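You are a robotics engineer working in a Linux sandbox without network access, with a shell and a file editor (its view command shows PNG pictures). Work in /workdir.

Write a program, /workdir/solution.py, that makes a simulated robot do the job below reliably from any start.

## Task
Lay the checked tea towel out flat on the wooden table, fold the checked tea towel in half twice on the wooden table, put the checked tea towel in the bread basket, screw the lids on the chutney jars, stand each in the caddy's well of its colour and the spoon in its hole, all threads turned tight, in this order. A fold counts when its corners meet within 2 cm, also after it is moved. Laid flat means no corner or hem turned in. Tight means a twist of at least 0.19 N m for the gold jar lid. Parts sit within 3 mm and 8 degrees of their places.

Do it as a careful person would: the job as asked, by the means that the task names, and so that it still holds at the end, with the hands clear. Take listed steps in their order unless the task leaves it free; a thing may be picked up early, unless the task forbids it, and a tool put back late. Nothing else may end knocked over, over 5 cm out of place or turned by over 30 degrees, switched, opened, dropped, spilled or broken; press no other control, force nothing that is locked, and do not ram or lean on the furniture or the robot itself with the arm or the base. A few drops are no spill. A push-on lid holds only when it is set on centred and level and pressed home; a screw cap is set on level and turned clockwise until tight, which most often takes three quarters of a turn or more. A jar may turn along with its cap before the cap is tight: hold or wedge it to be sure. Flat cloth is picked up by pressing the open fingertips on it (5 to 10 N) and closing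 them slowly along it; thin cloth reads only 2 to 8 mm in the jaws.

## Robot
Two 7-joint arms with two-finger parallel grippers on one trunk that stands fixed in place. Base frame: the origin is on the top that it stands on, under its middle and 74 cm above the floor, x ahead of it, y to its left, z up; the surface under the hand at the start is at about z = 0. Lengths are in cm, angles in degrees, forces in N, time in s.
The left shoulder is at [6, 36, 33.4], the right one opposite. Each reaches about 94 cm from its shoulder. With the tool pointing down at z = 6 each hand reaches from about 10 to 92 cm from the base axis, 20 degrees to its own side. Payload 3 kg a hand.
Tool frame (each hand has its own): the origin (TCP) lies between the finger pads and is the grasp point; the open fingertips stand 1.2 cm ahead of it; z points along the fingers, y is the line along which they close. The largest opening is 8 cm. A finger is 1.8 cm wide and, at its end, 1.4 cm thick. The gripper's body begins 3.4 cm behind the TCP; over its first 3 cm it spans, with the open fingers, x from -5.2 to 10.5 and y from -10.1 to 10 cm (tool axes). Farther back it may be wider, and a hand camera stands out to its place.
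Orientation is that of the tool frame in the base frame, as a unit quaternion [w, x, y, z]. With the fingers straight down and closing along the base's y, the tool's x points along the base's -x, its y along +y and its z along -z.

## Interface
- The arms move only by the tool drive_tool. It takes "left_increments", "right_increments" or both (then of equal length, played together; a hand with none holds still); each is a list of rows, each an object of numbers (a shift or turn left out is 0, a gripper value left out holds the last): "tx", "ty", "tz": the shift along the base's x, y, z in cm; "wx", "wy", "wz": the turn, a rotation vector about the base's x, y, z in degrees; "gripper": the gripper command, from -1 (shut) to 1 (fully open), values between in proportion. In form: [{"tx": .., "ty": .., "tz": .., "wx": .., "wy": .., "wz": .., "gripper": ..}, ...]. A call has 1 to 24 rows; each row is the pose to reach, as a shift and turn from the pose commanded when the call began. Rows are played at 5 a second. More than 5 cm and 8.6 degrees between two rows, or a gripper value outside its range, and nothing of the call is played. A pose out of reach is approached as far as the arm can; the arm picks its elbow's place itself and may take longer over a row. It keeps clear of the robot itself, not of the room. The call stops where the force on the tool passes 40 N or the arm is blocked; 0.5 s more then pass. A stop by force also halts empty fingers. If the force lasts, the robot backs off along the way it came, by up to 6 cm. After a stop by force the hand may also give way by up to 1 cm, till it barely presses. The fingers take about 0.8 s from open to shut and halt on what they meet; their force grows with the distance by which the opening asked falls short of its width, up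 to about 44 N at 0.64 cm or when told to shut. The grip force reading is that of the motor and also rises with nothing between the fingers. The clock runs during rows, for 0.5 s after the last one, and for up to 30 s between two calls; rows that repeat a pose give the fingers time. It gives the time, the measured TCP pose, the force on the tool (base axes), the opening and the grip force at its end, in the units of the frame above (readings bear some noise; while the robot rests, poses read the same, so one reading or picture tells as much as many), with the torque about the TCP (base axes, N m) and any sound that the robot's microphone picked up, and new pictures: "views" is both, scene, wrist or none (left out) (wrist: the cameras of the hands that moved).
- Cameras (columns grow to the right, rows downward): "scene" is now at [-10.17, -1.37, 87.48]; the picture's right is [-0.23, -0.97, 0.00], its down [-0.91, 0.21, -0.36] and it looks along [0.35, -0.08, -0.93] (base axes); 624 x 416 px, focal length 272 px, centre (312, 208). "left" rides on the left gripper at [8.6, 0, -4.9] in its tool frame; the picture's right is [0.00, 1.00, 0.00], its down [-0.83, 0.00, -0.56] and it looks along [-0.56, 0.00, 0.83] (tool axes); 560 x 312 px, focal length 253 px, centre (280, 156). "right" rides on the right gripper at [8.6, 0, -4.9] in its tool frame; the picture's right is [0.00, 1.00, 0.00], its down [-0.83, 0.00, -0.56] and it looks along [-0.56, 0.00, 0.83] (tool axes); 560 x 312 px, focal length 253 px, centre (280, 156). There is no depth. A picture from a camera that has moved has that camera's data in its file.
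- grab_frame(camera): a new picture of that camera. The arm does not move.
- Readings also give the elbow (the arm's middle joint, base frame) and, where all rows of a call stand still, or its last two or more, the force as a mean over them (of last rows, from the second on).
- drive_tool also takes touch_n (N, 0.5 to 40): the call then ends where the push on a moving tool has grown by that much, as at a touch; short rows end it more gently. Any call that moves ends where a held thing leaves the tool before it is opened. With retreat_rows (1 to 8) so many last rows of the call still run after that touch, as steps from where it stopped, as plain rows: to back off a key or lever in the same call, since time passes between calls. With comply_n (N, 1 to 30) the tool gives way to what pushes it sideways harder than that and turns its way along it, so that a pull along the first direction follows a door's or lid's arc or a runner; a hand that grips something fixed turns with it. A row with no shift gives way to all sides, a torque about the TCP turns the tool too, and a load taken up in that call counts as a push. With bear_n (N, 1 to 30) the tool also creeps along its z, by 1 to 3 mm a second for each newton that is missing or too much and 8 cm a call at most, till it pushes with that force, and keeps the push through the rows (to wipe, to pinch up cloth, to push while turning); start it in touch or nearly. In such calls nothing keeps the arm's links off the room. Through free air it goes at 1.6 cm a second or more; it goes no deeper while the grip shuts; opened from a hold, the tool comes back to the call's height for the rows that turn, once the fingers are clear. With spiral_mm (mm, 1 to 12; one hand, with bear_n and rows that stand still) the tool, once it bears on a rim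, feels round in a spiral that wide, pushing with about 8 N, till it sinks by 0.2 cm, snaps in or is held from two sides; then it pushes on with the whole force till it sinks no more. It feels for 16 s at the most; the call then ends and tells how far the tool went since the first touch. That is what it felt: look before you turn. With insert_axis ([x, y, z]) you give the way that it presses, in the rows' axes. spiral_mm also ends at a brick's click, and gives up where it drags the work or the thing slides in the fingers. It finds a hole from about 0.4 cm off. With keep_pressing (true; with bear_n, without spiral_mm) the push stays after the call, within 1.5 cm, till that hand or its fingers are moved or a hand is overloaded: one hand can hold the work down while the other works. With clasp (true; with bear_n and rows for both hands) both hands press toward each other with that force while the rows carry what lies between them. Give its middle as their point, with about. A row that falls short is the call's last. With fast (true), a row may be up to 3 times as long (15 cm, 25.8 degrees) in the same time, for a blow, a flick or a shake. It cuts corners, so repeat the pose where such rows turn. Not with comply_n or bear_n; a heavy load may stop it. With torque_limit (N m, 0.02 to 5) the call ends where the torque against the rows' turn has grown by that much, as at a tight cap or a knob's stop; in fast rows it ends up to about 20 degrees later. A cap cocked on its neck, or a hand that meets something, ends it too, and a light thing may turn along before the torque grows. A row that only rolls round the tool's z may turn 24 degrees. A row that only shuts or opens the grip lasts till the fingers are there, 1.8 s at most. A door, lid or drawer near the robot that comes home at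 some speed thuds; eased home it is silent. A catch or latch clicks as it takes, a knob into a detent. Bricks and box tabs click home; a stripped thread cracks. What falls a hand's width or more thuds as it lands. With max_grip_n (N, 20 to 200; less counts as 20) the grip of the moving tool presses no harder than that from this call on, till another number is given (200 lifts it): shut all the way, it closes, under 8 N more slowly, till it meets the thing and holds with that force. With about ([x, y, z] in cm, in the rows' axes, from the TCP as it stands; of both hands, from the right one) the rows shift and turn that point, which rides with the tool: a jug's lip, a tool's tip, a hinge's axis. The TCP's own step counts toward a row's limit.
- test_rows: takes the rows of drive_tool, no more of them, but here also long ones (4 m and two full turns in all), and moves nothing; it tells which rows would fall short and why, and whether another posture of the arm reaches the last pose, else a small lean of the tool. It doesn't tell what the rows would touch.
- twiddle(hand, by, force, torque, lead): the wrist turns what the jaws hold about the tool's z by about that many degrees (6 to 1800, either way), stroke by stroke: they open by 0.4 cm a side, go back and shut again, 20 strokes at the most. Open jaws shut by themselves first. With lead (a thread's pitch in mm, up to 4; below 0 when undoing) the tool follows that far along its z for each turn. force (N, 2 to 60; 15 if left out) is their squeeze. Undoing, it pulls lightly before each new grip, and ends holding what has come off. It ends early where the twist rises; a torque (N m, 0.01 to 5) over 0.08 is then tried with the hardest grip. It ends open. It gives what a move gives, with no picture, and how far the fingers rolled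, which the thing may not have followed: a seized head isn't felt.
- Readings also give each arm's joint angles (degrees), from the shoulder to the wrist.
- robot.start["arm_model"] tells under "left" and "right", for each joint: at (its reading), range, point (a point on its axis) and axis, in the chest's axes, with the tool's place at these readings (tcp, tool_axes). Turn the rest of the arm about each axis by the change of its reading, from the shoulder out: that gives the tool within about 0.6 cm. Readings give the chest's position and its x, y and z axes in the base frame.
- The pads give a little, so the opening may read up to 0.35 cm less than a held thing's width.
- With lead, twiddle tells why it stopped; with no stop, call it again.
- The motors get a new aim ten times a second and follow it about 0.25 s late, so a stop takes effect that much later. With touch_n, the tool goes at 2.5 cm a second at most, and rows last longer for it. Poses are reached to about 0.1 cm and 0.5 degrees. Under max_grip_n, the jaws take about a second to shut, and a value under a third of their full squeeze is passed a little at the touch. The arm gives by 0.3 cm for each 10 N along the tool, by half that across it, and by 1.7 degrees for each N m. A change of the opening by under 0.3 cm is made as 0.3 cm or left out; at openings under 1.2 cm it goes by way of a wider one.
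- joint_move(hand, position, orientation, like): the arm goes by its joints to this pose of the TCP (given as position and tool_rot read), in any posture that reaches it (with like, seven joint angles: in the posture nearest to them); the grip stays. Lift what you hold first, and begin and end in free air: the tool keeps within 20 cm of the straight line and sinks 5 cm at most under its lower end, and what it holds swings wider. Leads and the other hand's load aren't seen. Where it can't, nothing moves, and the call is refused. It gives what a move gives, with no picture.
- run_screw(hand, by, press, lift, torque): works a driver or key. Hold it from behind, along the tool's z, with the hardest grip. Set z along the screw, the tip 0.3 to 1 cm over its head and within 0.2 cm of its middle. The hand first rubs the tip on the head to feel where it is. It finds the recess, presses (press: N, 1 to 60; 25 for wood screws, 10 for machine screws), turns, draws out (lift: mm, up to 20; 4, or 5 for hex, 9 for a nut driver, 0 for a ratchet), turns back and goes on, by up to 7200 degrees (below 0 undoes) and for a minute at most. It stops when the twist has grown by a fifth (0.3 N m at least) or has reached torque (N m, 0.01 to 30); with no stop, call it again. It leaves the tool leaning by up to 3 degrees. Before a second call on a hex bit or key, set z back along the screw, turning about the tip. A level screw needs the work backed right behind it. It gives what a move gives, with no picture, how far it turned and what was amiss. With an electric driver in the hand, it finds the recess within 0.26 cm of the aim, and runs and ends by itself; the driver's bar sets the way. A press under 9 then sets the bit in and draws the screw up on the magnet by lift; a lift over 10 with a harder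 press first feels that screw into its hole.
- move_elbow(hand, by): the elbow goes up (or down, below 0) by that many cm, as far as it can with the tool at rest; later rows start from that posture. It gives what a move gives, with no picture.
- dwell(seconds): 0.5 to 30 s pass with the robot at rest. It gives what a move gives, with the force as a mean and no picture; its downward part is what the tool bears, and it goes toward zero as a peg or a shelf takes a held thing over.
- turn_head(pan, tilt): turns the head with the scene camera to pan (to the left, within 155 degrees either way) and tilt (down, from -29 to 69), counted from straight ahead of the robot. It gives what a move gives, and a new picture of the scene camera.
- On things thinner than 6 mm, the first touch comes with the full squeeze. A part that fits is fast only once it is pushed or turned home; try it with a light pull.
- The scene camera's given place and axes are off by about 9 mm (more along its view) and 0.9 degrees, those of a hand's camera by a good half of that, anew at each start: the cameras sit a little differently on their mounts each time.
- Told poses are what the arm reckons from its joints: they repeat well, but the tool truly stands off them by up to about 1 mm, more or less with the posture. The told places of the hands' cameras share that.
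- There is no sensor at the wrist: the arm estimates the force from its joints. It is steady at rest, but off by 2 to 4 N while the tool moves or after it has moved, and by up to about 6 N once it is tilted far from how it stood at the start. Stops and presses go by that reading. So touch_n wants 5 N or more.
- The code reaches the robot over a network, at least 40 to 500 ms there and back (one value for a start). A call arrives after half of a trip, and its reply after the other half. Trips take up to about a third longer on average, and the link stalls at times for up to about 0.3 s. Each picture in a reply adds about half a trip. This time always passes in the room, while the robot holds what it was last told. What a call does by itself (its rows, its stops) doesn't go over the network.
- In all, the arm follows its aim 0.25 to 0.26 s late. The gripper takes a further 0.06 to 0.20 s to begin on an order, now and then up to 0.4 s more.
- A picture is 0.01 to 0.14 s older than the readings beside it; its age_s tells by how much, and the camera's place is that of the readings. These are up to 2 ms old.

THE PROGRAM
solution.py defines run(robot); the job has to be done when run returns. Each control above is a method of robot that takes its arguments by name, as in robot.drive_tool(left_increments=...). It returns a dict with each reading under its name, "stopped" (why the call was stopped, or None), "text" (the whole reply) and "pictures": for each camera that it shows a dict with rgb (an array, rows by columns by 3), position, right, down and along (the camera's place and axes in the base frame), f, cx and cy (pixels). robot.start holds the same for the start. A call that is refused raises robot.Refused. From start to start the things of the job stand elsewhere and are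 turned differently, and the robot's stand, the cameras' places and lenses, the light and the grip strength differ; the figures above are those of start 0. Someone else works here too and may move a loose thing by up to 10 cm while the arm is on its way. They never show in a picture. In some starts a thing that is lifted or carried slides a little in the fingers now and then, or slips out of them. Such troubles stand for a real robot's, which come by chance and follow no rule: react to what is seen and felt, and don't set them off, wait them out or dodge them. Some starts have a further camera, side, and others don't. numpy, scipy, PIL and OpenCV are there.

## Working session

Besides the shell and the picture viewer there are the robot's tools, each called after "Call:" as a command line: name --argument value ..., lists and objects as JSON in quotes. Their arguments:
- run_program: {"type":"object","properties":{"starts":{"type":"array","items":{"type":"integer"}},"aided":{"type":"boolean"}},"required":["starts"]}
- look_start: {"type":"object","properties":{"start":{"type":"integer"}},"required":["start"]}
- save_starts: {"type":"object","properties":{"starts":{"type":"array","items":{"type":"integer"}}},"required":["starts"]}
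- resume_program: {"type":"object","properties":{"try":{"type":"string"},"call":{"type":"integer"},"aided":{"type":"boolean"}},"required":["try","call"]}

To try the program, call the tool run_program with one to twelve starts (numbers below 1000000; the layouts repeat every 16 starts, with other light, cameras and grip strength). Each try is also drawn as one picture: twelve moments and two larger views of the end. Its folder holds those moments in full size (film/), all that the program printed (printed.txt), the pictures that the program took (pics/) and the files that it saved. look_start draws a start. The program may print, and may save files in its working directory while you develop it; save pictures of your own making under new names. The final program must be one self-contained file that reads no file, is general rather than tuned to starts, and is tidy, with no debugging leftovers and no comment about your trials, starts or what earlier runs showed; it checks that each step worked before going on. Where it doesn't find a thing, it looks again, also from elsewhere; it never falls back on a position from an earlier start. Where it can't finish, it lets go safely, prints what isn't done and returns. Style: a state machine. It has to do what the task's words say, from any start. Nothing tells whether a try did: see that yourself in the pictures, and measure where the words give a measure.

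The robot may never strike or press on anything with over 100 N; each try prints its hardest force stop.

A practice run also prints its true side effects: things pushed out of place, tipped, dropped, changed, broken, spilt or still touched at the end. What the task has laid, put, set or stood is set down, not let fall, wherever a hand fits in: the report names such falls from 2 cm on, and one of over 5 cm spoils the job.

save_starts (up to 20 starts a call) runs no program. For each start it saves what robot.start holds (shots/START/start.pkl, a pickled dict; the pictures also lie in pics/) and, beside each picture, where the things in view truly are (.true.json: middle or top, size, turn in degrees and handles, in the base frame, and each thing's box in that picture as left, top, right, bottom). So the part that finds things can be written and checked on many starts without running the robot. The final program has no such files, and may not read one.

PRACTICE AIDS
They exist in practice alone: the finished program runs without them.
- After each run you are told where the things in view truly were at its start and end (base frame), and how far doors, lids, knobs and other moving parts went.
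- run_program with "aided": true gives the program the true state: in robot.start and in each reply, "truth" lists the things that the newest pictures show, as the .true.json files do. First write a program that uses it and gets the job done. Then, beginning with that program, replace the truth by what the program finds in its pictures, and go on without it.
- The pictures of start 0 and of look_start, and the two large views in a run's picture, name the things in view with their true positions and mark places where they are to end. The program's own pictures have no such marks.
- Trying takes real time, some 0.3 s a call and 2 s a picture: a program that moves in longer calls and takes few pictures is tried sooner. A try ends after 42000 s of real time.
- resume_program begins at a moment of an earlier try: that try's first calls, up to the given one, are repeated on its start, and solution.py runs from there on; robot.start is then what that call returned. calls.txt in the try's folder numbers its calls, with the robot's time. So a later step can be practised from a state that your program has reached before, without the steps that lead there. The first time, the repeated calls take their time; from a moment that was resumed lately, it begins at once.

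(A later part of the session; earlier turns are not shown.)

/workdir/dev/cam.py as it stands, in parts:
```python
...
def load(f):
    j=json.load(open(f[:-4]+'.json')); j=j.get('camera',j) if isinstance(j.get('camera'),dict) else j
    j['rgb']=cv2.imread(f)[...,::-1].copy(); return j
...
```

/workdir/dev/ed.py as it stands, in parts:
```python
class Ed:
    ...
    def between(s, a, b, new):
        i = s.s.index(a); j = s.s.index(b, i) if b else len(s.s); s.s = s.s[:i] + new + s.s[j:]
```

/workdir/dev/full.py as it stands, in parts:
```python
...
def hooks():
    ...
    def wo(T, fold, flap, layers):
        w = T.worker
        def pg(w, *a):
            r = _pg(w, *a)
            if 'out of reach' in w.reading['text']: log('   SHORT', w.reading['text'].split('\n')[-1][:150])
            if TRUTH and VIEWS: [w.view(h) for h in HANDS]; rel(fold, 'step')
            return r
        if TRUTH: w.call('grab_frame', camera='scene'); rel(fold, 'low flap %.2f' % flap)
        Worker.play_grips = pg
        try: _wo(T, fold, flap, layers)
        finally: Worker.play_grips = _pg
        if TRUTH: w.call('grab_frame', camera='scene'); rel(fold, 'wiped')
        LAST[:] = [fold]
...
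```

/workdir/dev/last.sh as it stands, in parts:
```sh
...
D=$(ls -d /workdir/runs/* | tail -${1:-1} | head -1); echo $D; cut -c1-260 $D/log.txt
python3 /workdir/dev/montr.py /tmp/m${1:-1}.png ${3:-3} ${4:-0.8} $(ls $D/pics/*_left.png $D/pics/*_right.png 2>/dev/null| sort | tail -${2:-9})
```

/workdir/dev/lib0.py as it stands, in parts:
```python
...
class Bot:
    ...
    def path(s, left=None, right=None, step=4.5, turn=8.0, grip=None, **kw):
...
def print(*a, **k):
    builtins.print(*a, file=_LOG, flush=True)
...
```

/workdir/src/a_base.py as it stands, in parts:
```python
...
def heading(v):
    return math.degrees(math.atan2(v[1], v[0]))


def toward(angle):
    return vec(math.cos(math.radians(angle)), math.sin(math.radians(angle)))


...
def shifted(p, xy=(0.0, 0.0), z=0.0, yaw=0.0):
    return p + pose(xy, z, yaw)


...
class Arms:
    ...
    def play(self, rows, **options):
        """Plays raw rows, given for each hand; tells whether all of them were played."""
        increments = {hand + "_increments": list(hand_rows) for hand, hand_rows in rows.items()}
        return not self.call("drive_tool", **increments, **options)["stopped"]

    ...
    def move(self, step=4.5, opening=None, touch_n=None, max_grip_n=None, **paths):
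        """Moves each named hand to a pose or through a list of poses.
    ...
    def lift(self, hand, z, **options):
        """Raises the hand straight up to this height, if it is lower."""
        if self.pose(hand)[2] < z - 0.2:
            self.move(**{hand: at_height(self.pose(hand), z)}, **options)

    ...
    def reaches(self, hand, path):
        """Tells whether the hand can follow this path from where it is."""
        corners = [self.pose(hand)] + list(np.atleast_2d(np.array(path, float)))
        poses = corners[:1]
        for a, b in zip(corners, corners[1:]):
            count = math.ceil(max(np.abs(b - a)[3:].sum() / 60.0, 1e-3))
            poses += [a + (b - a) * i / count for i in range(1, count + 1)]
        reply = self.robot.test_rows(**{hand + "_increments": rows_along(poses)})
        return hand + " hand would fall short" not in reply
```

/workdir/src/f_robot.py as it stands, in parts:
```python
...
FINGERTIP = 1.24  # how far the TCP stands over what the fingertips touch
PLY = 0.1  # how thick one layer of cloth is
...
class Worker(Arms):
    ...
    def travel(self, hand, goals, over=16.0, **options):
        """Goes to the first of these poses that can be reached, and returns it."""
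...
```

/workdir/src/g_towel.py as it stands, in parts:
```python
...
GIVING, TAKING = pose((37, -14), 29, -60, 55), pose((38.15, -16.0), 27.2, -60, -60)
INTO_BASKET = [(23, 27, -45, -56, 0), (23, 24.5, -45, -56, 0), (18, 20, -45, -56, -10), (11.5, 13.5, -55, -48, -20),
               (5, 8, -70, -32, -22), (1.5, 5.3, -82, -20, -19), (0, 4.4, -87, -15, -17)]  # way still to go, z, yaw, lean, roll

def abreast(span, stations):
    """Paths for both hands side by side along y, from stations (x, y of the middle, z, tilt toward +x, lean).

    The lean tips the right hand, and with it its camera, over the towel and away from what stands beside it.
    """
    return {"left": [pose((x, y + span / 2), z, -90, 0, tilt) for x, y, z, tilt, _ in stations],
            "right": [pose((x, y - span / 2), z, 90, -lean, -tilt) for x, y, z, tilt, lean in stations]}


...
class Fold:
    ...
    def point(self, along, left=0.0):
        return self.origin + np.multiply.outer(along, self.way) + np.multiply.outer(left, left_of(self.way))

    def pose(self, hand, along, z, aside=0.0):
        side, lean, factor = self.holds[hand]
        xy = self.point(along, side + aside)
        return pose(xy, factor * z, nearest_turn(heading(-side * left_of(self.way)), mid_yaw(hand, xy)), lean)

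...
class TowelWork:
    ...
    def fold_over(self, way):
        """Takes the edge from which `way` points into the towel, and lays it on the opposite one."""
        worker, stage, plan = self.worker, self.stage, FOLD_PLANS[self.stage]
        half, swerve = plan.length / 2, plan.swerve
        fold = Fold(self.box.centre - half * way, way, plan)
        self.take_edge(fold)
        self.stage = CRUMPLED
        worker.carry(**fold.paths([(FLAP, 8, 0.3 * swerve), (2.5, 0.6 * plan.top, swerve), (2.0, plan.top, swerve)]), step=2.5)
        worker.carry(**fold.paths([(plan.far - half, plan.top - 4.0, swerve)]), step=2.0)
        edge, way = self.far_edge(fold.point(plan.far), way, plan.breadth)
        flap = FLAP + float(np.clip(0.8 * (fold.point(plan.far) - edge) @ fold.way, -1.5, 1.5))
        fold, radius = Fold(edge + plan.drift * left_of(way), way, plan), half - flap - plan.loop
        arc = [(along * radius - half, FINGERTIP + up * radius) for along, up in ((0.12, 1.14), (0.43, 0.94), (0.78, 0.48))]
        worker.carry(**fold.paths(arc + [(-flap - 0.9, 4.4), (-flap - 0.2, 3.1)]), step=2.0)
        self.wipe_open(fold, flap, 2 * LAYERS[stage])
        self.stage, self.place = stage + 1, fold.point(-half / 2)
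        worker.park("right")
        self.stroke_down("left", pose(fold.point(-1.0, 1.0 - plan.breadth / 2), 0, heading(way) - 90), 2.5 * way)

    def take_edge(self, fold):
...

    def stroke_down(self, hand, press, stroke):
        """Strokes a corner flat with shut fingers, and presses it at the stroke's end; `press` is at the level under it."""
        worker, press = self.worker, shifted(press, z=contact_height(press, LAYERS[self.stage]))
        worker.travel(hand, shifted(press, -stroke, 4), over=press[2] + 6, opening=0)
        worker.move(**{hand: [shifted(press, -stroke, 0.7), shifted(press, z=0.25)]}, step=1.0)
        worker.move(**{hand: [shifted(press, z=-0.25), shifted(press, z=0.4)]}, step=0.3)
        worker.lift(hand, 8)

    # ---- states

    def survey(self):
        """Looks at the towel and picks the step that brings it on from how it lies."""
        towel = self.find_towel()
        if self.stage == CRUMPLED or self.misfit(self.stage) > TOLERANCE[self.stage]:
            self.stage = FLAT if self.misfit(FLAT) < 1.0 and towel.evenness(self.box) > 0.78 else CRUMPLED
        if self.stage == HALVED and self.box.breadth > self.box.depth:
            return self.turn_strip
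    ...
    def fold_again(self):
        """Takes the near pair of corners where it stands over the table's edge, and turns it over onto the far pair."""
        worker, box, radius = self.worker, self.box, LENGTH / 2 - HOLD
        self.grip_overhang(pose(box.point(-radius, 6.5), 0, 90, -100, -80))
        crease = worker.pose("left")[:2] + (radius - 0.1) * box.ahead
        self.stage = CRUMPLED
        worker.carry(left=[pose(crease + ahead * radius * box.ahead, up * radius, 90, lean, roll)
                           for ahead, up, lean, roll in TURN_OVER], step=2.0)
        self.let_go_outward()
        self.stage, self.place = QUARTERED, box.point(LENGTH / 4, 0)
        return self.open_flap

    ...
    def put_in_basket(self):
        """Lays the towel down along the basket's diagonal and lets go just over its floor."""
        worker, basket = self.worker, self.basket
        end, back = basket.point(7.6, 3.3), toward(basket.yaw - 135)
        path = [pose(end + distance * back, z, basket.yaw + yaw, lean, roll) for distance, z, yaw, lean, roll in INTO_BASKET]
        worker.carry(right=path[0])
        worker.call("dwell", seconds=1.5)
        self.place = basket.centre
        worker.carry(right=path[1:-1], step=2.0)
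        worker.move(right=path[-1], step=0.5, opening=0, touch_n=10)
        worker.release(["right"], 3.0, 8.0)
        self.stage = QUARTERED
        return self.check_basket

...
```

View /tmp/m.png

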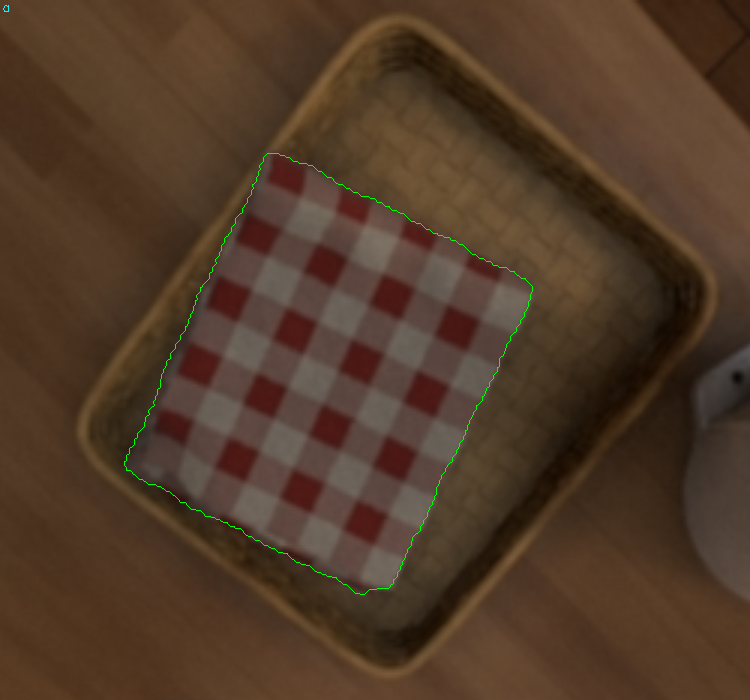

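```bash
cd /workdir && python3 - <<'E'
import sys; sys.path.insert(0,'dev'); from ed import Ed
with Ed('src/g_towel.py') as e:
    e.between("INTO_BASKET = [", "\n\n\ndef abreast", '''INTO_BASKET = [(23, 27, -58, -56, 0), (23, 24.5, -58, -56, 0), (18, 20, -58, -56, -10), (11.5, 13.5, -64, -48, -20),
               (5, 8, -75, -32, -22), (1.5, 5.3, -84, -20, -19), (0, 4.4, -87, -15, -17)]  # way still to go, z, yaw, lean, roll''')
    e.rep("basket.point(7.6, 3.3), toward(basket.yaw - 135)", "basket.point(7.0, 3.7), toward(basket.yaw - 147)")
    e.rep("(radius - 0.1) * box.ahead\n", "(radius + 0.4) * box.ahead - 0.3 * box.left\n")
    e.rep('''        self.stroke_down("left", pose(fold.point(-1.0, 1.0 - plan.breadth / 2), 0, heading(way) - 90), 2.5 * way)
''', '''        for side, turn, length in ((-1, 0, 2.5), (1, 35, 3.5)):
            self.stroke_down(fold.point(-1.0, side * (plan.breadth / 2 - 1.0)), length * toward(heading(way) + turn))
''')
    e.between("    def stroke_down(", "    # ---- states", '''    def stroke_down(self, xy, stroke):
        """Strokes a corner flat with the left hand's shut fingers, and presses it at the stroke's end."""
        worker, press = self.worker, pose(xy, FINGERTIP + 2.4 * PLY, heading(stroke) - 90)
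        worker.travel("left", shifted(press, -stroke, 4), over=press[2] + 6, opening=0)
        worker.move(left=[shifted(press, -stroke, 0.7), shifted(press, z=0.25)], step=1.0)
        worker.move(left=[shifted(press, z=-0.25), shifted(press, z=0.4)], step=0.3)
        worker.lift("left", 8)

''')
E
sed -n '/^take_spoon/,$p' runs/159_start39/log.txt | cut -c1-230 | awk '{k=$1" "$2; if(c[k]++<4) print}' | head -70; sed -n '/^take_spoon/,$p' runs/159_start39/log.txt | tail -22 | cut -c1-200
```

```text
take_spoon green 472.6 call 284
   grip left 0.78
    noreach r [ 38. -52.  30.  30.  -0.   0.] -> [ 26.  14.  28.  45. -26.   0.] [-31, -32, 4, 155, 3, 58, -59] row 2, 3 (row 2: the arm would meet the other arm; short by 1.8 cm and 1.0 degrees; no clear posture reaches the last 
    noreach r [ 38. -52.  30.  30.  -0.   0.] -> [ 26.  14.  28.  45. -26.   0.] [-31, -32, 4, 155, 3, 58, -59] row 5, 6, 7 (row 5: the arm would meet the other arm; short by 2.0 cm and 7.0 degrees; no clear posture reaches the la
cap_jar green 504.1 call 312
   grip right 5.31
screw_lid green 531.2 call 330
SETBACK the green jar is no longer where it was
screw_lid: the green jar is no longer where it was
recover green 534.1 call 333
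    noreach r [ 35.  25.  13.  45. -22.  -0.] -> [ 26.  14.  28.  45. -26.   0.] [52, 50, 15, 71, -4, 81, 21] row 2, 3 (row 2: the arm would meet the other arm; short by 8.1 cm and 2.0 degrees; no clear posture reaches the last po
    noreach r [ 35.  25.  13.  45. -22.  -0.] -> [ 26.  14.  28.  45. -26.   0.] [52, 50, 15, 71, -4, 81, 21] row 5, 6, 7 (row 5: the arm would meet the other arm; short by 2.1 cm and 7.0 degrees; no clear posture reaches the last
cap_jar green 539.1 call 342
   grip right 5.31
screw_lid green 563.0 call 360
reseat_lid green 647.7 call 401
cap_jar green 699.3 call 428
   grip right 5.41
screw_lid green 722.9 call 446
reseat_lid green 807.4 call 487
cap_jar green 859.0 call 514
   grip right 5.39
screw_lid green 883.0 call 532
reseat_lid green 967.3 call 573
reseat_lid green 1127.2 call 659
SETBACK the green jar is no longer where it was
cap_jar: the green jar is no longer where it was
recover green 1674.2 call 957
cap_jar red 1843.2 call 1066
screw_lid red 1873.3 call 1094
  STOP 1887.9 stopped in row 4 (right hand): the force on the tool passed its limit at 56 N (the readings are from after the stop); the commanded pose is 
stand_jar red 1937.0 call 1131
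  STOP 1952.3 stopped in row 4 (right hand): the held thing left the tool; the commanded pose is now the measured one
SETBACK stopped in row 4 (right hand): the held thing left the tool
stand_jar: stopped in row 4 (right hand): the held thing left the tool
recover red 1952.3 call 1142
stand_jar red 1963.8 call 1154
recover red 1994.2 call 1173
Not done: standing the green jar in its well; standing the spoon in its hole.
end call 1179 3243
cap_jar red 1843.2 call 1066
    noreach r [25.  6. 18. 80.  0. -0.] -> [  8.  18.   2. 113.   0.   0.] [62, 0, 4, 144, 0, 36, -14] row 1, 2 (row 1: the arm would meet the other arm; short by 2.5 cm and 4.0 degrees; another postu
    noreach r [25.  6. 18. 80.  0. -0.] -> [  8.  18.   2. 103.   0.   0.] [62, 0, 4, 144, 0, 36, -14] row 1, 2 (row 1: the arm would meet the other arm; short by 2.5 cm and 3.0 degrees; another postu
   grip right 5.33
    noreach r [13. 20. 12. 94.  3. -0.] -> [ 29.  21.  13.  10. -22.   0.] [79, 21, 4, 127, -2, 29, -11] row 2 (row 2: the arm would meet the other arm; short by 2.6 cm and 14.0 degrees; another postu
screw_lid red 1873.3 call 1094
  STOP 1887.9 stopped in row 4 (right hand): the force on the tool passed its limit at 56 N (the readings are from after the stop); the commanded pose is 
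    noreach r [ 23.  19.   8. 145.   0.   0.] -> [ 26.  14.  28.  45. -26.   0.] [49, 31, 23, 120, -21, 33, -57] row 3, 4, 5 (row 3: the arm would meet the other arm; short by 0.8 cm and 6.0 degrees; 
    noreach r [ 23.  19.   8. 145.   0.   0.] -> [ 26.  14.  28.  45. -26.   0.] [49, 31, 23, 120, -21, 33, -57] row 6, 7, 8 (row 6: the arm would meet the other arm; short by 2.0 cm and 7.0 degrees; 
stand_jar red 1937.0 call 1131
   grip right 5.38
  STOP 1952.3 stopped in row 4 (right hand): the held thing left the tool; the commanded pose is now the measured one
SETBACK stopped in row 4 (right hand): the held thing left the tool
stand_jar: stopped in row 4 (right hand): the held thing left the tool
recover red 1952.3 call 1142
    noreach r [ 23.  19.  12. 167.  -0.  -0.] -> [ 26.  14.  28.  45. -26.   0.] [46, 26, 27, 121, -20, 37, -80] row 3, 4, 5 (row 3: the arm would meet the other arm; short by 0.6 cm and 6.0 degrees; 
    noreach r [ 23.  19.  12. 167.  -0.  -0.] -> [ 26.  14.  28.  45. -26.   0.] [46, 26, 27, 121, -20, 37, -80] row 6, 7, 8 (row 6: the arm would meet the other arm; short by 2.0 cm and 7.0 degrees; 
stand_jar red 1963.8 call 1154
   grip right 5.42
recover red 1994.2 call 1173
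Not done: standing the green jar in its well; standing the spoon in its hole.
end call 1179 3243
```

```bash
cd /workdir && cat src/c_parts.py; cat dev/mv.py; python3 dev/mv.py 159_start39 2>&1 | cut -c1-200 | head -40
```

```text
# ---------------------------------------------------------------- finding the jars, lids and caddy

COLOURS = ("green", "red")
LID_RADIUS, LID_HEIGHT = 2.7, 1.4
TRAY_FLOOR = 0.4
JAR_HEIGHT, CLOSED_JAR_HEIGHT = 5.2, 5.6
CHUTNEY_RADIUS, CHUTNEY_LEVEL = 2.15, 5.0
CADDY_TOP, WELL_FLOOR = 2.4, 0.6
WELL_RADIUS, WELL_OFFSET = 2.875, 3.73
HOLE_OFFSET = 2.92
HOLDER_TOP, SPOON_TOP = 2.6, 12.3


def colour_mask(view, rgb, colour):
    red, yellow = view.tint(rgb)
    with np.errstate(invalid="ignore"):
        if colour == "green":
            return (red < -0.25) & (yellow - red > 0.25)
        if colour == "red":
            return (red > 0.1) & (red - yellow > 0.33)
        return (red > -0.25) & (red < 0.35) & (yellow > 0.24)


def find_discs(view, colour, z, radius, near, reach):
    """Rough middles of the round patches of one colour at the level z, the nearest first."""
    grid = Grid(near - reach - 2 * radius, near + reach + 2 * radius, 0.15)
    mask = colour_mask(view, view.sample(grid.xy, z), colour)
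    filled = grid.mean_over(mask, radius)
    score = filled - 0.8 * grid.mean_over(mask, 1.5 * radius)
    peaks = (score == cv2.dilate(score, grid.disc(radius))) & (filled > 0.6) & (score > 0.15)
    discs = []
    for xy in sorted(grid.xy[peaks], key=lambda xy: norm(xy - near)):
        if norm(xy - near) <= reach and all(norm(xy - other) > radius for other in discs):
            discs.append(xy)
    return discs


def fit_circle(view, guess, radius, top, contrast, bottom=None, reach=0.6):
    """Fits the outline of an upright round thing; returns its middle, its radius and how well it fits.

    `contrast` turns colours into a value that rises from the thing outward. On the side toward the
    camera the outline of a solid thing is its lower edge, at `bottom`.
    """
    step = 0.04
    angles = np.radians(np.arange(0, 360, 5))
    out = np.c_[np.cos(angles), np.sin(angles)]
    offsets = np.arange(-reach - 0.5, reach + 0.5, step)
    offsets = offsets[offsets > -radius]
    facing = (guess + radius * out - view.position[:2]) @ out.T
    levels = np.where(np.diag(facing) > 0, top, top if bottom is None else bottom)
    colours = view.sample(guess + (radius + offsets)[None, :, None] * out[:, None], levels[:, None])
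    rise = np.nan_to_num(ndimage.gaussian_filter1d(contrast(colours), (1.6), axis=1, order=1))
    rise = ndimage.gaussian_filter1d(rise, 0.7, axis=0, mode="wrap")
    rise /= max(np.percentile(rise.max(axis=1), 60), 1e-6)

    design = np.c_[out, np.ones(len(out))]
    shifts = np.arange(-reach, reach + 0.01, 0.06)
    trials = np.array(list(itertools.product(shifts, shifts, radius * np.linspace(-0.06, 0.06, 7))))
    columns = np.clip(np.rint((trials @ design.T - offsets[0]) / step).astype(int), 0, len(offsets) - 1)
    fit = trials[np.clip(rise, -1, 1)[np.arange(len(out)), columns].sum(axis=1).argmax()]
    for _ in range(4):
        weights = np.clip(rise, 0, None) ** 2 * np.exp(-((offsets - (design @ fit)[:, None]) / 0.12) ** 2)
        strength = np.clip(np.sqrt(weights.max(axis=1)), 0, 1)
        edges = weights @ offsets / np.maximum(weights.sum(axis=1), 1e-9)
        fit = np.linalg.lstsq(design * strength[:, None], edges * strength, rcond=None)[0]
    return guess + fit[:2], radius + fit[2], float(np.mean(strength > 0.35))


def blueness(rgb):
    return rgb[..., 2] / np.nanmean(rgb)


def not_gold(rgb):
    return (rgb[..., 2] + 8) / (rgb[..., 1] + 8)


def not_coloured(rgb):
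    return rgb.min(axis=-1) - rgb.max(axis=-1)


class Caddy:
    """Where the caddy stands, from the middles of its two wells."""

    def __init__(self, green, red):
        self.centre = (green + red) / 2
        self.along = unit(red - green)
        self.yaw = heading(self.along) - 90
        self.wells = {"green": self.centre - WELL_OFFSET * self.along, "red": self.centre + WELL_OFFSET * self.along}
        self.hole = self.centre + HOLE_OFFSET * toward(self.yaw)


def find_well(view, floor):
    """The middle of the well whose coloured floor is seen at this place."""
    middle, _, fit = fit_circle(view, floor, WELL_RADIUS, CADDY_TOP, blueness, reach=0.7)
    return middle if fit > 0.5 else None


def find_empty_wells(view, near, reach):
    """The middles of the green and the red well, told from the two jars by the dark hole beside them."""
    floors = [find_discs(view, colour, WELL_FLOOR, 2.1, near, reach + WELL_OFFSET) for colour in COLOURS]
    for pair in itertools.product(*floors):
        if abs(norm(pair[1] - pair[0]) - 2 * WELL_OFFSET) > 1.0:
            continue
        wells = [find_well(view, floor) for floor in pair]
        if all(well is not None for well in wells) and shows_hole(view, Caddy(*wells).hole):
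            return wells
    return None


def shows_hole(view, xy):
    ring = np.array([[toward(angle) for angle in range(0, 360, 30)]])
    inner, outer = (view.sample(xy + r * ring, CADDY_TOP) for r in (0.2, 0.85))
    red, yellow = view.tint(np.median(outer, axis=1))
    return np.median(inner) < 0.7 * np.median(outer) and red[0] > -0.2 and yellow[0] < 0.1


def calibrate(lens, sightings):
    """Finds how a camera sits on its mount, from pictures of the two wells; returns the misfit left."""
    pixels = [view.project(with_height(wells, CADDY_TOP)) for view, wells in sightings]

    def misfit(unknowns):
        lens.mount = unknowns[:6]
        ends = unknowns[6:8] + WELL_OFFSET * np.outer([-1, 1], toward(unknowns[8]))
        errors = [view.ground(seen, CADDY_TOP) - ends for (view, _), seen in zip(sightings, pixels)]
        return np.r_[np.ravel(errors) / 0.04, lens.mount / 0.5]

    first = Caddy(*sightings[0][1])
    errors = misfit(least_squares(misfit, np.r_[lens.mount, first.centre, first.yaw + 90], loss="soft_l1").x)
    return 0.04 * np.abs(errors[:-6]).max()


def fit_lid(view, guess, top):
    """The middle of a lid whose top lies at this level, or None."""
    middle, radius, fit = fit_circle(view, guess, LID_RADIUS, top, not_gold, top - LID_HEIGHT)
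    return middle if fit > 0.6 and -0.07 < radius / LID_RADIUS - 1 < 0.12 else None


def find_lid(view, near, top, reach=2.0):
    middles = (fit_lid(view, guess, top) for guess in find_discs(view, "gold", top - 0.3, LID_RADIUS, near, reach))
    return next((middle for middle in middles if middle is not None), None)


def find_lids(view, near, reach):
    """All lids around a place, as (middle, level of the top); the level follows from how large they look."""
    lids = {}
    for level in (TRAY_FLOOR + LID_HEIGHT, CADDY_TOP + LID_HEIGHT, TRAY_FLOOR + CLOSED_JAR_HEIGHT):
        for guess in find_discs(view, "gold", level - 0.3, LID_RADIUS, near, reach):
            middle, radius, fit = fit_circle(view, guess, LID_RADIUS, level, not_gold, level - LID_HEIGHT)
            misfit, pixel = abs(radius / LID_RADIUS - 1), view.project(with_height(middle, level))
            twin = next((key for key in lids if norm(pixel - key) < 12), tuple(pixel))
            if fit > 0.6 and misfit < lids.get(twin, (0.12,))[0]:
                lids[twin] = (misfit, middle, level)
    return [(middle, level) for _, middle, level in lids.values()]


def find_open_jar(view, colour, near, reach, caddy):
    """The middle of an open jar, from the chutney in its mouth, or None."""
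    well = view.ground(view.project(with_height(caddy.wells[colour], WELL_FLOOR)), CHUTNEY_LEVEL)
    for guess in find_discs(view, colour, CHUTNEY_LEVEL, CHUTNEY_RADIUS, near, reach):
        middle, radius, fit = fit_circle(view, guess, CHUTNEY_RADIUS, CHUTNEY_LEVEL, not_coloured)
        if fit > 0.45 and 1.95 < radius < 2.4 and norm(middle - well) > 2.0:
            return middle
    return None


def tanness(view, xy, z):
    return np.clip((view.tint(view.sample(xy, z))[1] + 0.27) / 0.22, 0, 1)


def find_spoon(view, near, reach):
    """The foot of the spoon: a tan stem that rises out of the holder's grey ring. None if it isn't seen."""
    grid = Grid(near - reach - 1, near + reach + 1, 0.08)
    tan = cv2.GaussianBlur(np.nan_to_num(tanness(view, grid.xy, HOLDER_TOP), nan=0.5), (0, 0), 1.0)
    away = grid.xy - view.position[:2]
    away /= np.linalg.norm(away, axis=2, keepdims=True) + 1e-6

    def around(radius, angles):
        turns = [np.array([toward(angle), left_of(toward(angle))]) for angle in angles]
        return np.array([grid.at(tan, grid.xy + radius * away @ turn) for turn in turns])

    ring = around(0.75, range(75, 286, 30))
    stem = np.concatenate([around(0.28, range(0, 360, 60)), around(0.8, [0])])
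    score = stem.mean(axis=0) - ring.mean(axis=0) - 0.5 * ring.max(axis=0)
    score[np.linalg.norm(grid.xy - near, axis=2) > reach] = 0
    best = np.unravel_index(score.argmax(), score.shape)
    return grid.xy[best] if score[best] > 0.35 else None


def find_hole(view, near, top):
    """The middle of a narrow dark hole close to this place, or None."""
    middle, radius, fit = fit_circle(view, near, 0.47, top, blueness, reach=0.36)
    return middle if fit > 0.6 and 0.33 < radius < 0.7 else None


def spoon_stands(view, foot):
    """Tells whether a tan stem rises straight up from this place on the darker, greyer caddy."""
    heights = np.linspace(CADDY_TOP + 1.0, SPOON_TOP - 3.0, 10)[None]
    stem = np.median(view.sample(np.tile(foot, (1, 10, 1)), heights)[0], axis=0)
    top = np.median(view.sample(foot + np.array([[toward(angle) for angle in range(0, 360, 30)]]), CADDY_TOP)[0], axis=0)
    return stem[0] > 1.25 * top[0] or (stem[0] > 0.8 * top[0] and view.tint(stem)[1] - view.tint(top)[1] > 0.1)
import pickle,sys,numpy as np
for d in sys.argv[1:]:
    A=pickle.load(open('runs/%s/truth.pkl'%d,'rb')); last={}; print('==',d); T=0
    for t,tr in A:
        T=t or T
        for x in tr:
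            if not any(w in x['name'] for w in ('leaflet','caddy','jar','basket','dish')) or 'lid' in x['name'] or 'centre' not in x: continue
            k=x['name']; p=np.array(x['centre'])
            if k in last and np.abs(p-last[k][1]).max()>.15: print(x['name'],'t %.1f..%.1f'%(last[k][0],T),last[k][1],'->',p,x.get('yaw'))
            last[k]=(T,p)
== 159_start39
leaflet t 258.8..258.8 [ 64.2 -19.4  13.3] -> [ 68.1  21.  -20.2] -90.0
leaflet t 258.8..258.8 [ 68.1  21.  -20.2] -> [ 64.2 -19.4  13.3] -94.0
leaflet t 258.8..258.8 [ 64.2 -19.4  13.3] -> [ 68.1  21.  -20.2] -90.0
leaflet t 258.8..261.4 [ 68.1  21.  -20.2] -> [ 64.2 -19.4  13.3] -94.0
leaflet t 351.4..409.5 [ 64.2 -19.4  13.3] -> [ 68.1  21.  -20.2] -90.0
leaflet t 409.5..420.7 [ 68.1  21.  -20.2] -> [ 64.2 -19.4  13.3] -94.0
tomato chutney jar t 515.5..516.3 [23.2 19.4  3. ] -> [23.  19.4  3. ] -84.0
narrow dish t 515.5..516.3 [19.3 19.   1.3] -> [19.1 19.   1.3] -84.0
cilantro chutney jar t 529.2..530.4 [30.8 20.3  3. ] -> [30.9 20.5  3. ] -87.0
cilantro chutney jar t 1722.2..1724.0 [30.3 21.7  3. ] -> [30.3 21.9  3. ] -105.0
cilantro chutney jar t 1724.0..1725.4 [30.3 21.9  3. ] -> [31.7 22.3  3. ] -145.0
cilantro chutney jar t 1725.4..1729.0 [31.7 22.3  3. ] -> [31.8 18.3  3. ] 141.0
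tomato chutney jar t 1725.4..1729.0 [23.  19.8  3. ] -> [23.7 19.4  3. ] -84.0
narrow dish t 1725.4..1729.0 [19.1 19.3  1.3] -> [19.9 19.   1.3] -84.0
cilantro chutney jar t 1729.0..1730.2 [31.8 18.3  3. ] -> [31.5 18.3  3. ] 146.0
cilantro chutney jar t 1742.0..1743.4 [31.5 18.4  3. ] -> [30.5 18.8  3. ] 108.0
cilantro chutney jar t 1743.4..1744.4 [30.5 18.8  3. ] -> [29.7 18.9  3. ] 96.0
cilantro chutney jar t 1744.4..1746.8 [29.7 18.9  3. ] -> [28.4 20.1  3. ] 80.0
tomato chutney jar t 1744.4..1746.8 [23.7 19.4  3. ] -> [23.3 19.6  3. ] -77.0
cilantro chutney jar t 1746.8..1748.0 [28.4 20.1  3. ] -> [28.2 19.7  3. ] 79.0
tomato chutney jar t 1746.8..1748.0 [23.3 19.6  3. ] -> [23.1 19.5  3. ] -79.0
cilantro chutney jar t 1799.5..1800.7 [28.4 20.   3. ] -> [28.4 19.7  3. ] 78.0
cilantro chutney jar t 1810.2..1812.1 [28.4 19.7  3. ] -> [28.5 19.9  3. ] 78.0
cilantro chutney jar t 1813.5..1817.1 [28.5 19.9  3. ] -> [28.6 20.2  3. ] -41.0
cilantro chutney jar t 1817.1..1818.3 [28.6 20.2  3. ] -> [28.3 19.8  3. ] -41.0
cilantro chutney jar t 1827.9..1829.8 [28.3 19.9  3. ] -> [28.4 20.1  3. ] -41.0
cilantro chutney jar t 1829.8..1831.2 [28.4 20.1  3. ] -> [28.6 20.4  3. ] -80.0
cilantro chutney jar t 1831.2..1832.2 [28.6 20.4  3. ] -> [28.8 20.1  3. ] -99.0
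cilantro chutney jar t 1834.6..1835.8 [28.7 20.   3. ] -> [28.4 19.7  3. ] -144.0
tomato chutney jar t 1886.6..1887.9 [23.  19.6  3. ] -> [23.  19.3  3. ] -79.0
tomato chutney jar t 1889.3..1892.9 [22.9 19.4  3. ] -> [23.  19.7  3. ] -83.0
tomato chutney jar t 1892.9..1894.1 [23.  19.7  3. ] -> [23.1 19.3  3. ] -83.0
cilantro chutney jar t 1905.5..1906.9 [28.5 19.8  3. ] -> [28.5 19.6  3. ] -140.0
cilantro chutney jar t 1906.9..1910.5 [28.5 19.6  3. ] -> [29.1 18.5  3. ] -136.0
tomato chutney jar t 1910.5..1911.7 [23.2 19.6  3. ] -> [22.9 19.2  3. ] 162.0
tomato chutney jar t 1921.3..1923.1 [22.9 19.2  3. ] -> [23.  19.4  3. ] 162.0
tomato chutney jar t 1923.1..1924.5 [23.  19.4  3. ] -> [23.  19.7  3. ] 123.0
tomato chutney jar t 1924.5..1925.5 [23.  19.7  3. ] -> [23.  19.5  3. ] 103.0
tomato chutney jar t 1925.5..1928.0 [23.  19.5  3. ] -> [23.  19.7  3. ] 58.0
```

```bash
cd /workdir && cat > dev/lid.py <<'E'
import pickle,sys,numpy as np
A=pickle.load(open('runs/%s/truth.pkl'%sys.argv[1],'rb')); a,b=map(float,sys.argv[2:4]); T=0; last=None
for t,tr in A:
    T=t or T
    if a<=T<=b:
        s=' '.join('%s%s%s'%(x['name'][:4],x['centre'],{k:v for k,v in x.items() if k in('yaw','tilt')}.values().__repr__()[11:]) for x in tr if 'jar' in x['name'] and 'centre' in x).replace(', ',',')
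        if s!=last: print(T,s); last=s
E
python3 dev/lid.py 159_start39 500 600 | cut -c1-200; sed -n 312,362p runs/159_start39/calls.txt | tr '\n' ';' | sed 's/ s //g;s/drive_tool/D/g;s/grab_frame/G/g;s/test_rows/T/g'; ls runs/159_start39/pics/*right.png | sed 's/.*\///;s/_right.png//' | sort -n | tr '\n' ' ' | cut -c1-300
```

```text
504.1 cila[30.9,20.2,3.0]([-84.0,0]) toma[23.2,19.4,3.0]([-84.0,0]) gold[15.4,18.5,1.1]([-84.0,0]) gold[7.7,17.6,1.1]([-84.0,0])
515.5 cila[30.9,20.2,3.0]([-84.0,0]) toma[23.2,19.4,3.0]([-84.0,0]) gold[15.4,18.5,1.1]([-84.0,0]) gold[7.6,17.7,1.1]([-84.0,0])
516.3 cila[30.8,20.3,3.0]([-84.0,0]) toma[23.0,19.4,3.0]([-84.0,0]) gold[15.3,18.5,1.1]([-84.0,0]) gold[7.5,17.7,1.1]([-84.0,0])
518.0 cila[30.8,20.3,3.0]([-84.0,0]) toma[23.0,19.4,3.0]([-84.0,0]) gold[15.3,18.6,1.1]([-84.0,0]) gold[7.5,17.7,1.1]([-84.0,0])
519.4 cila[30.8,20.3,3.0]([-84.0,0]) toma[23.0,19.4,3.0]([-84.0,0]) gold[15.2,18.5,8.9]([-84.0,0]) gold[7.5,17.7,1.1]([-84.0,0])
524.0 cila[30.8,20.3,3.0]([-84.0,0]) toma[23.0,19.4,3.0]([-84.0,0]) gold[35.2,24.5,12.3]([164.0,22]) gold[7.5,17.7,1.1]([-84.0,0])
527.2 cila[30.8,20.3,3.0]([-84.0,0]) toma[23.0,19.4,3.0]([-84.0,0]) gold[31.0,20.4,7.4]([-148.0,0]) gold[7.5,17.7,1.1]([-84.0,0])
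529.2 cila[30.8,20.3,3.0]([-84.0,0]) toma[23.0,19.4,3.0]([-84.0,0]) gold[30.9,20.4,6.1]([-149.0,4]) gold[7.5,17.7,1.1]([-84.0,0])
530.4 cila[30.9,20.5,3.0]([-87.0,0]) toma[23.0,19.4,3.0]([-84.0,0]) gold[31.8,10.0,0.7]([140.0,180]) gold[7.5,17.7,1.1]([-84.0,0])
552.8 cila[30.9,20.5,3.0]([-87.0,0]) toma[23.0,19.4,3.0]([-84.0,0]) gold[31.8,9.9,9.2]([140.0,180]) gold[7.5,17.7,1.1]([-84.0,0])
556.1 cila[30.9,20.5,3.0]([-87.0,0]) toma[23.0,19.4,3.0]([-84.0,0]) gold[35.2,24.7,12.4]([82.0,158]) gold[7.5,17.7,1.1]([-84.0,0])
559.2 cila[30.9,20.5,3.0]([-87.0,0]) toma[23.0,19.4,3.0]([-84.0,0]) gold[31.0,20.6,7.1]([125.0,179]) gold[7.5,17.7,1.1]([-84.0,0])
560.7 cila[30.9,20.5,3.0]([-87.0,0]) toma[23.0,19.4,3.0]([-84.0,0]) gold[31.0,20.6,6.3]([125.0,179]) gold[7.5,17.7,1.1]([-84.0,0])
562.1 cila[30.9,20.5,3.0]([-87.0,0]) toma[23.0,19.4,3.0]([-84.0,0]) gold[31.0,20.6,6.3]([125.0,180]) gold[7.5,17.7,1.1]([-84.0,0])
577.0 cila[30.9,20.5,3.0]([-87.0,0]) toma[23.0,19.4,3.0]([-84.0,0]) gold[31.0,20.9,6.2]([125.0,180]) gold[7.5,17.7,1.1]([-84.0,0])
578.6 cila[30.9,20.5,3.0]([-87.0,0]) toma[23.0,19.4,3.0]([-84.0,0]) gold[31.2,21.1,6.2]([85.0,180]) gold[7.5,17.7,1.1]([-84.0,0])
582.2 cila[30.8,20.5,3.0]([-89.0,0]) toma[23.0,19.4,3.0]([-84.0,0]) gold[31.2,20.7,6.2]([-110.0,180]) gold[7.5,17.7,1.1]([-84.0,0])
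583.4 cila[30.8,20.5,3.0]([-89.0,0]) toma[23.0,19.4,3.0]([-84.0,0]) gold[30.9,20.2,6.3]([-110.0,180]) gold[7.5,17.7,1.1]([-84.0,0])
592.6 cila[30.8,20.5,3.0]([-89.0,0]) toma[23.0,19.4,3.0]([-84.0,0]) gold[30.9,20.3,6.3]([-110.0,180]) gold[7.5,17.7,1.1]([-84.0,0])
594.4 cila[30.8,20.6,3.0]([-89.0,0]) toma[23.0,19.4,3.0]([-84.0,0]) gold[30.9,20.6,6.2]([-110.0,180]) gold[7.5,17.7,1.1]([-84.0,0])
595.9 cila[30.8,20.6,3.0]([-90.0,0]) toma[23.0,19.4,3.0]([-84.0,0]) gold[30.8,21.0,6.2]([-150.0,180]) gold[7.5,17.7,1.1]([-84.0,0])
599.6 cila[30.8,20.6,3.0]([-91.0,0]) toma[23.0,19.4,3.0]([-84.0,0]) gold[31.6,20.6,6.2]([15.0,180]) gold[7.5,17.7,1.1]([-84.0,0])
312 504.2G;313 504.7T;314 508.8D;315 508.9T;316 511.5D;317 511.6G;318 512.6D;319 515.5D;320 516.3D;321 518.0D;322 519.4D;323 519.5T;324 524.0D;325 524.0G;326 524.2T;327 527.2D;328 529.2D;329 530.4D;330 531.2D;331 531.3T;332 534.1D;333 534.2G;334 535.2move_elbow;335 536.5move_elbow;336 536.6T;337 536.8T;338 536.9T;339 537.0T;340 537.1T;341 539.1D;342 539.2G;343 539.8T;344 543.2D;345 543.3T;346 544.7D;347 544.8G;348 545.7D;349 548.5D;350 549.3D;351 551.0D;352 552.8D;353 552.9T;354 556.1D;355 556.2G;356 556.4T;357 559.2D;358 560.7D;359 562.1D;360 563.0D;361 563.1T;362 565.9D;000 005 008 012 015 018 022 025 092 095 152 196 200 250 254 290 298 305 312 318 322 351 356 365 373 382 387 396 404 449 473 478 486 495 539 563 568 576 584 628 652 657 665 674 717 741 746 754 762 806 829 834 842 851 894 917 922 931 939 982 1005 1010 1018 1033 1036 1039 1073 1078 1087 1095 1129 1141 
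```

```bash
cd /workdir && cat > dev/lid2.py <<'E'
import pickle,sys,numpy as np,glob,os
for r in sys.argv[1:]:
  for d in sorted(glob.glob('runs/%s_*'%r)):
    if not os.path.exists(d+'/truth.pkl'): continue
    A=[a for a in pickle.load(open(d+'/truth.pkl','rb')) or [] if a[0]]
    for col in ('cila','toma'):
        out=[]
        for t,tr in A:
            j=[x for x in tr if x['name'][:4]==col and 'centre' in x]
            if not j: continue
            j=np.array(j[0]['centre'])
            for x in tr:
                if x['name'][:4]=='gold' and 'centre' in x:
                    e=np.array(x['centre'])-j
                    if np.hypot(*e[:2])<1.5 and len(out)<5: out.append('(%.1f,%.1f|%.1f t%d)'%(e[0],e[1],e[2]+3,x.get('tilt',x.get('lean',-1))))
        if out: print(d[5:],col,*out)
E
python3 dev/lid2.py 159 133 052 050
```

```text
159_start32 cila (-0.1,0.2|7.3 t0) (0.0,0.1|5.6 t0) (0.0,0.0|5.6 t0) (0.0,0.0|5.6 t0) (0.0,0.0|5.6 t0)
159_start32 toma (0.0,0.2|7.0 t0) (0.0,0.0|5.6 t0) (0.0,0.0|5.6 t0) (0.0,0.0|5.6 t0) (0.0,0.0|5.6 t0)
159_start35 cila (0.2,-0.1|7.3 t0) (0.0,0.0|5.6 t0) (0.0,0.0|5.6 t0) (0.0,0.0|5.6 t0) (0.0,0.0|5.6 t0)
159_start35 toma (0.0,-0.1|7.3 t0) (0.0,0.0|5.6 t0) (0.0,0.0|5.6 t0) (0.0,0.0|5.6 t0) (0.0,0.0|5.6 t0)
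159_start37 cila (0.0,0.0|7.4 t0) (0.0,0.0|5.6 t0) (0.0,0.0|5.6 t0) (0.0,0.0|5.6 t0) (0.0,0.0|5.6 t0)
159_start37 toma (-0.1,0.0|7.4 t0) (0.0,0.0|5.6 t0) (0.0,0.0|5.6 t0) (0.0,0.0|5.6 t0) (0.0,0.0|5.6 t0)
159_start38 cila (0.2,-0.1|7.4 t1) (0.0,0.0|5.6 t1) (0.0,0.0|5.6 t0) (0.0,0.0|5.6 t0) (0.0,0.0|5.6 t0)
159_start38 toma (0.1,0.0|7.5 t0) (0.0,0.0|5.6 t0) (0.0,0.0|5.6 t0) (0.0,0.0|5.6 t0) (0.0,0.0|5.6 t0)
159_start39 cila (0.2,0.1|7.4 t0) (0.1,0.1|6.1 t4) (0.1,0.1|7.1 t179) (0.1,0.1|6.3 t179) (0.1,0.1|6.3 t180)
159_start39 toma (0.1,0.0|7.3 t0) (0.1,0.0|6.6 t0) (-0.1,-0.3|5.8 t16) (-0.1,-0.3|5.8 t16) (-0.1,-0.3|5.8 t16)
159_start41 cila (0.2,0.0|7.5 t1) (0.0,0.0|5.6 t0) (0.0,0.0|5.6 t0) (0.0,0.0|5.6 t0) (0.0,0.0|5.6 t0)
159_start41 toma (0.0,0.0|7.4 t0) (0.0,0.0|5.6 t0) (0.0,0.0|5.6 t0) (0.0,0.0|5.6 t0) (0.0,0.0|5.6 t0)
159_start42 cila (0.1,-0.1|7.5 t0) (0.0,0.0|5.6 t0) (0.0,0.0|5.6 t0) (0.0,0.0|5.6 t0) (0.0,0.0|5.6 t0)
159_start42 toma (0.0,0.0|7.1 t2) (0.0,0.0|5.6 t1) (0.0,0.0|5.6 t0) (0.0,0.0|5.6 t0) (0.0,0.0|5.6 t0)
133_start16 cila (0.0,0.1|7.5 t0) (0.0,0.0|5.6 t0) (0.0,0.0|5.6 t0) (0.0,0.0|5.6 t0) (0.0,0.0|5.6 t0)
133_start16 toma (0.0,0.0|7.4 t0) (0.0,0.0|5.6 t0) (0.0,0.0|5.6 t0) (0.0,0.0|5.6 t0) (0.0,0.0|5.6 t0)
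133_start18 cila (0.0,0.0|7.4 t0) (0.0,0.1|5.6 t0) (0.0,0.0|5.6 t0) (0.0,0.0|5.6 t0) (0.0,0.0|5.6 t0)
133_start18 toma (-0.1,0.0|7.4 t0) (0.0,0.1|5.6 t0) (0.0,0.0|5.6 t0) (0.0,0.0|5.6 t0) (0.0,0.0|5.6 t0)
133_start22 cila (0.0,0.0|7.5 t0) (0.0,0.0|5.6 t0) (0.0,0.0|5.6 t0) (0.0,0.0|5.6 t0) (0.0,0.0|5.6 t0)
133_start22 toma (-0.1,0.2|7.3 t0) (0.0,0.1|5.6 t1) (0.0,0.0|5.6 t0) (0.0,0.0|5.6 t0) (0.0,0.0|5.6 t0)
052_start10 cila (0.0,0.0|7.3 t0) (0.0,0.0|5.6 t0) (0.0,0.0|5.6 t0) (0.0,0.0|5.6 t0) (0.0,0.0|5.6 t0)
052_start10 toma (-0.1,0.2|7.5 t0) (0.0,0.0|5.6 t0) (0.0,0.0|5.6 t0) (0.0,0.0|5.6 t0) (0.0,0.0|5.6 t0)
052_start13 cila (0.0,0.1|7.4 t0) (0.0,0.0|5.6 t0) (0.0,0.0|5.6 t0) (0.0,0.0|5.6 t0) (0.0,0.0|5.6 t0)
052_start13 toma (0.0,0.0|7.5 t0) (0.0,0.0|5.6 t0) (0.0,0.0|5.6 t0) (0.0,0.0|5.6 t0) (0.0,0.0|5.6 t0)
052_start14 cila (-0.1,0.1|7.4 t0) (0.0,0.0|5.6 t0) (0.0,0.0|5.6 t0) (0.0,0.0|5.6 t0) (0.0,0.0|5.6 t0)
052_start14 toma (-0.1,0.0|7.4 t0) (0.0,0.0|5.6 t0) (0.0,0.0|5.6 t0) (0.0,0.0|5.6 t0) (0.0,0.0|5.6 t0)
052_start4 cila (0.0,-0.1|7.4 t0) (0.0,0.0|5.6 t0) (0.0,0.0|5.6 t0) (0.0,0.0|5.6 t0) (0.0,0.0|5.6 t0)
052_start4 toma (0.0,-0.1|7.4 t0) (0.0,0.0|5.6 t0) (0.0,0.0|5.6 t0) (0.0,0.0|5.6 t0) (0.0,0.0|5.6 t0)
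052_start5 cila (0.0,0.0|7.4 t0) (0.0,0.0|5.6 t0) (0.0,0.0|5.6 t0) (0.0,0.0|5.6 t0) (0.0,0.0|5.6 t0)
052_start5 toma (0.0,0.0|7.4 t0) (0.0,0.0|5.6 t0) (0.0,0.0|5.6 t0) (0.0,0.0|5.6 t0) (0.0,0.0|5.6 t0)
052_start7 cila (0.0,0.0|7.1 t2) (0.0,0.0|5.6 t0) (0.0,0.0|5.6 t0) (0.0,0.0|5.6 t0) (0.0,0.0|5.6 t0)
052_start7 toma (0.0,-0.1|7.3 t0) (0.0,0.0|5.6 t0) (0.0,0.0|5.6 t0) (0.0,0.0|5.6 t0) (0.0,0.0|5.6 t0)
050_start100 cila (0.0,0.0|13.9 t1) (0.0,0.0|6.7 t1) (0.0,0.0|5.6 t0) (0.0,0.0|5.6 t0) (0.0,0.0|5.6 t0)
050_start100 toma (0.1,-0.1|14.0 t0) (-0.1,0.0|6.6 t0) (0.0,0.0|5.6 t0) (0.0,0.0|5.6 t0) (0.0,0.0|5.6 t0)
050_start101 cila (0.0,0.1|13.7 t1) (0.1,0.0|6.5 t1) (0.0,0.0|5.6 t0) (0.0,0.0|5.6 t0) (0.0,0.0|5.6 t0)
050_start101 toma (0.1,0.0|13.8 t0) (0.0,-0.1|6.7 t0) (0.0,0.0|5.6 t0) (0.0,0.0|5.6 t0) (0.0,0.0|5.6 t0)
050_start104 cila (0.2,-0.1|14.3 t0) (0.1,0.1|6.7 t0) (0.0,0.0|5.6 t0) (0.0,0.0|5.6 t0) (0.0,0.0|5.6 t0)
050_start104 toma (0.1,0.0|13.8 t0) (0.2,0.1|6.7 t0) (0.0,0.0|5.6 t0) (0.0,0.0|5.6 t0) (0.0,0.0|5.6 t0)
050_start105 cila (0.0,0.0|14.0 t0) (0.0,0.0|6.7 t0) (0.1,0.0|5.6 t0) (0.0,0.0|5.6 t0) (0.0,0.0|5.6 t0)
050_start105 toma (0.0,0.0|13.9 t0) (0.0,0.1|6.7 t0) (0.0,0.0|5.6 t0) (0.0,0.0|5.6 t0) (0.0,0.0|5.6 t0)
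050_start106 cila (0.1,0.1|14.1 t0) (-0.1,0.0|6.6 t0) (0.0,0.0|5.6 t0) (0.0,0.0|5.6 t0) (0.0,0.0|5.6 t0)
050_start106 toma (0.0,0.1|13.2 t0) (0.1,0.0|6.0 t1) (0.1,0.0|5.6 t0) (0.0,0.0|5.6 t0) (0.0,0.0|5.6 t0)
```

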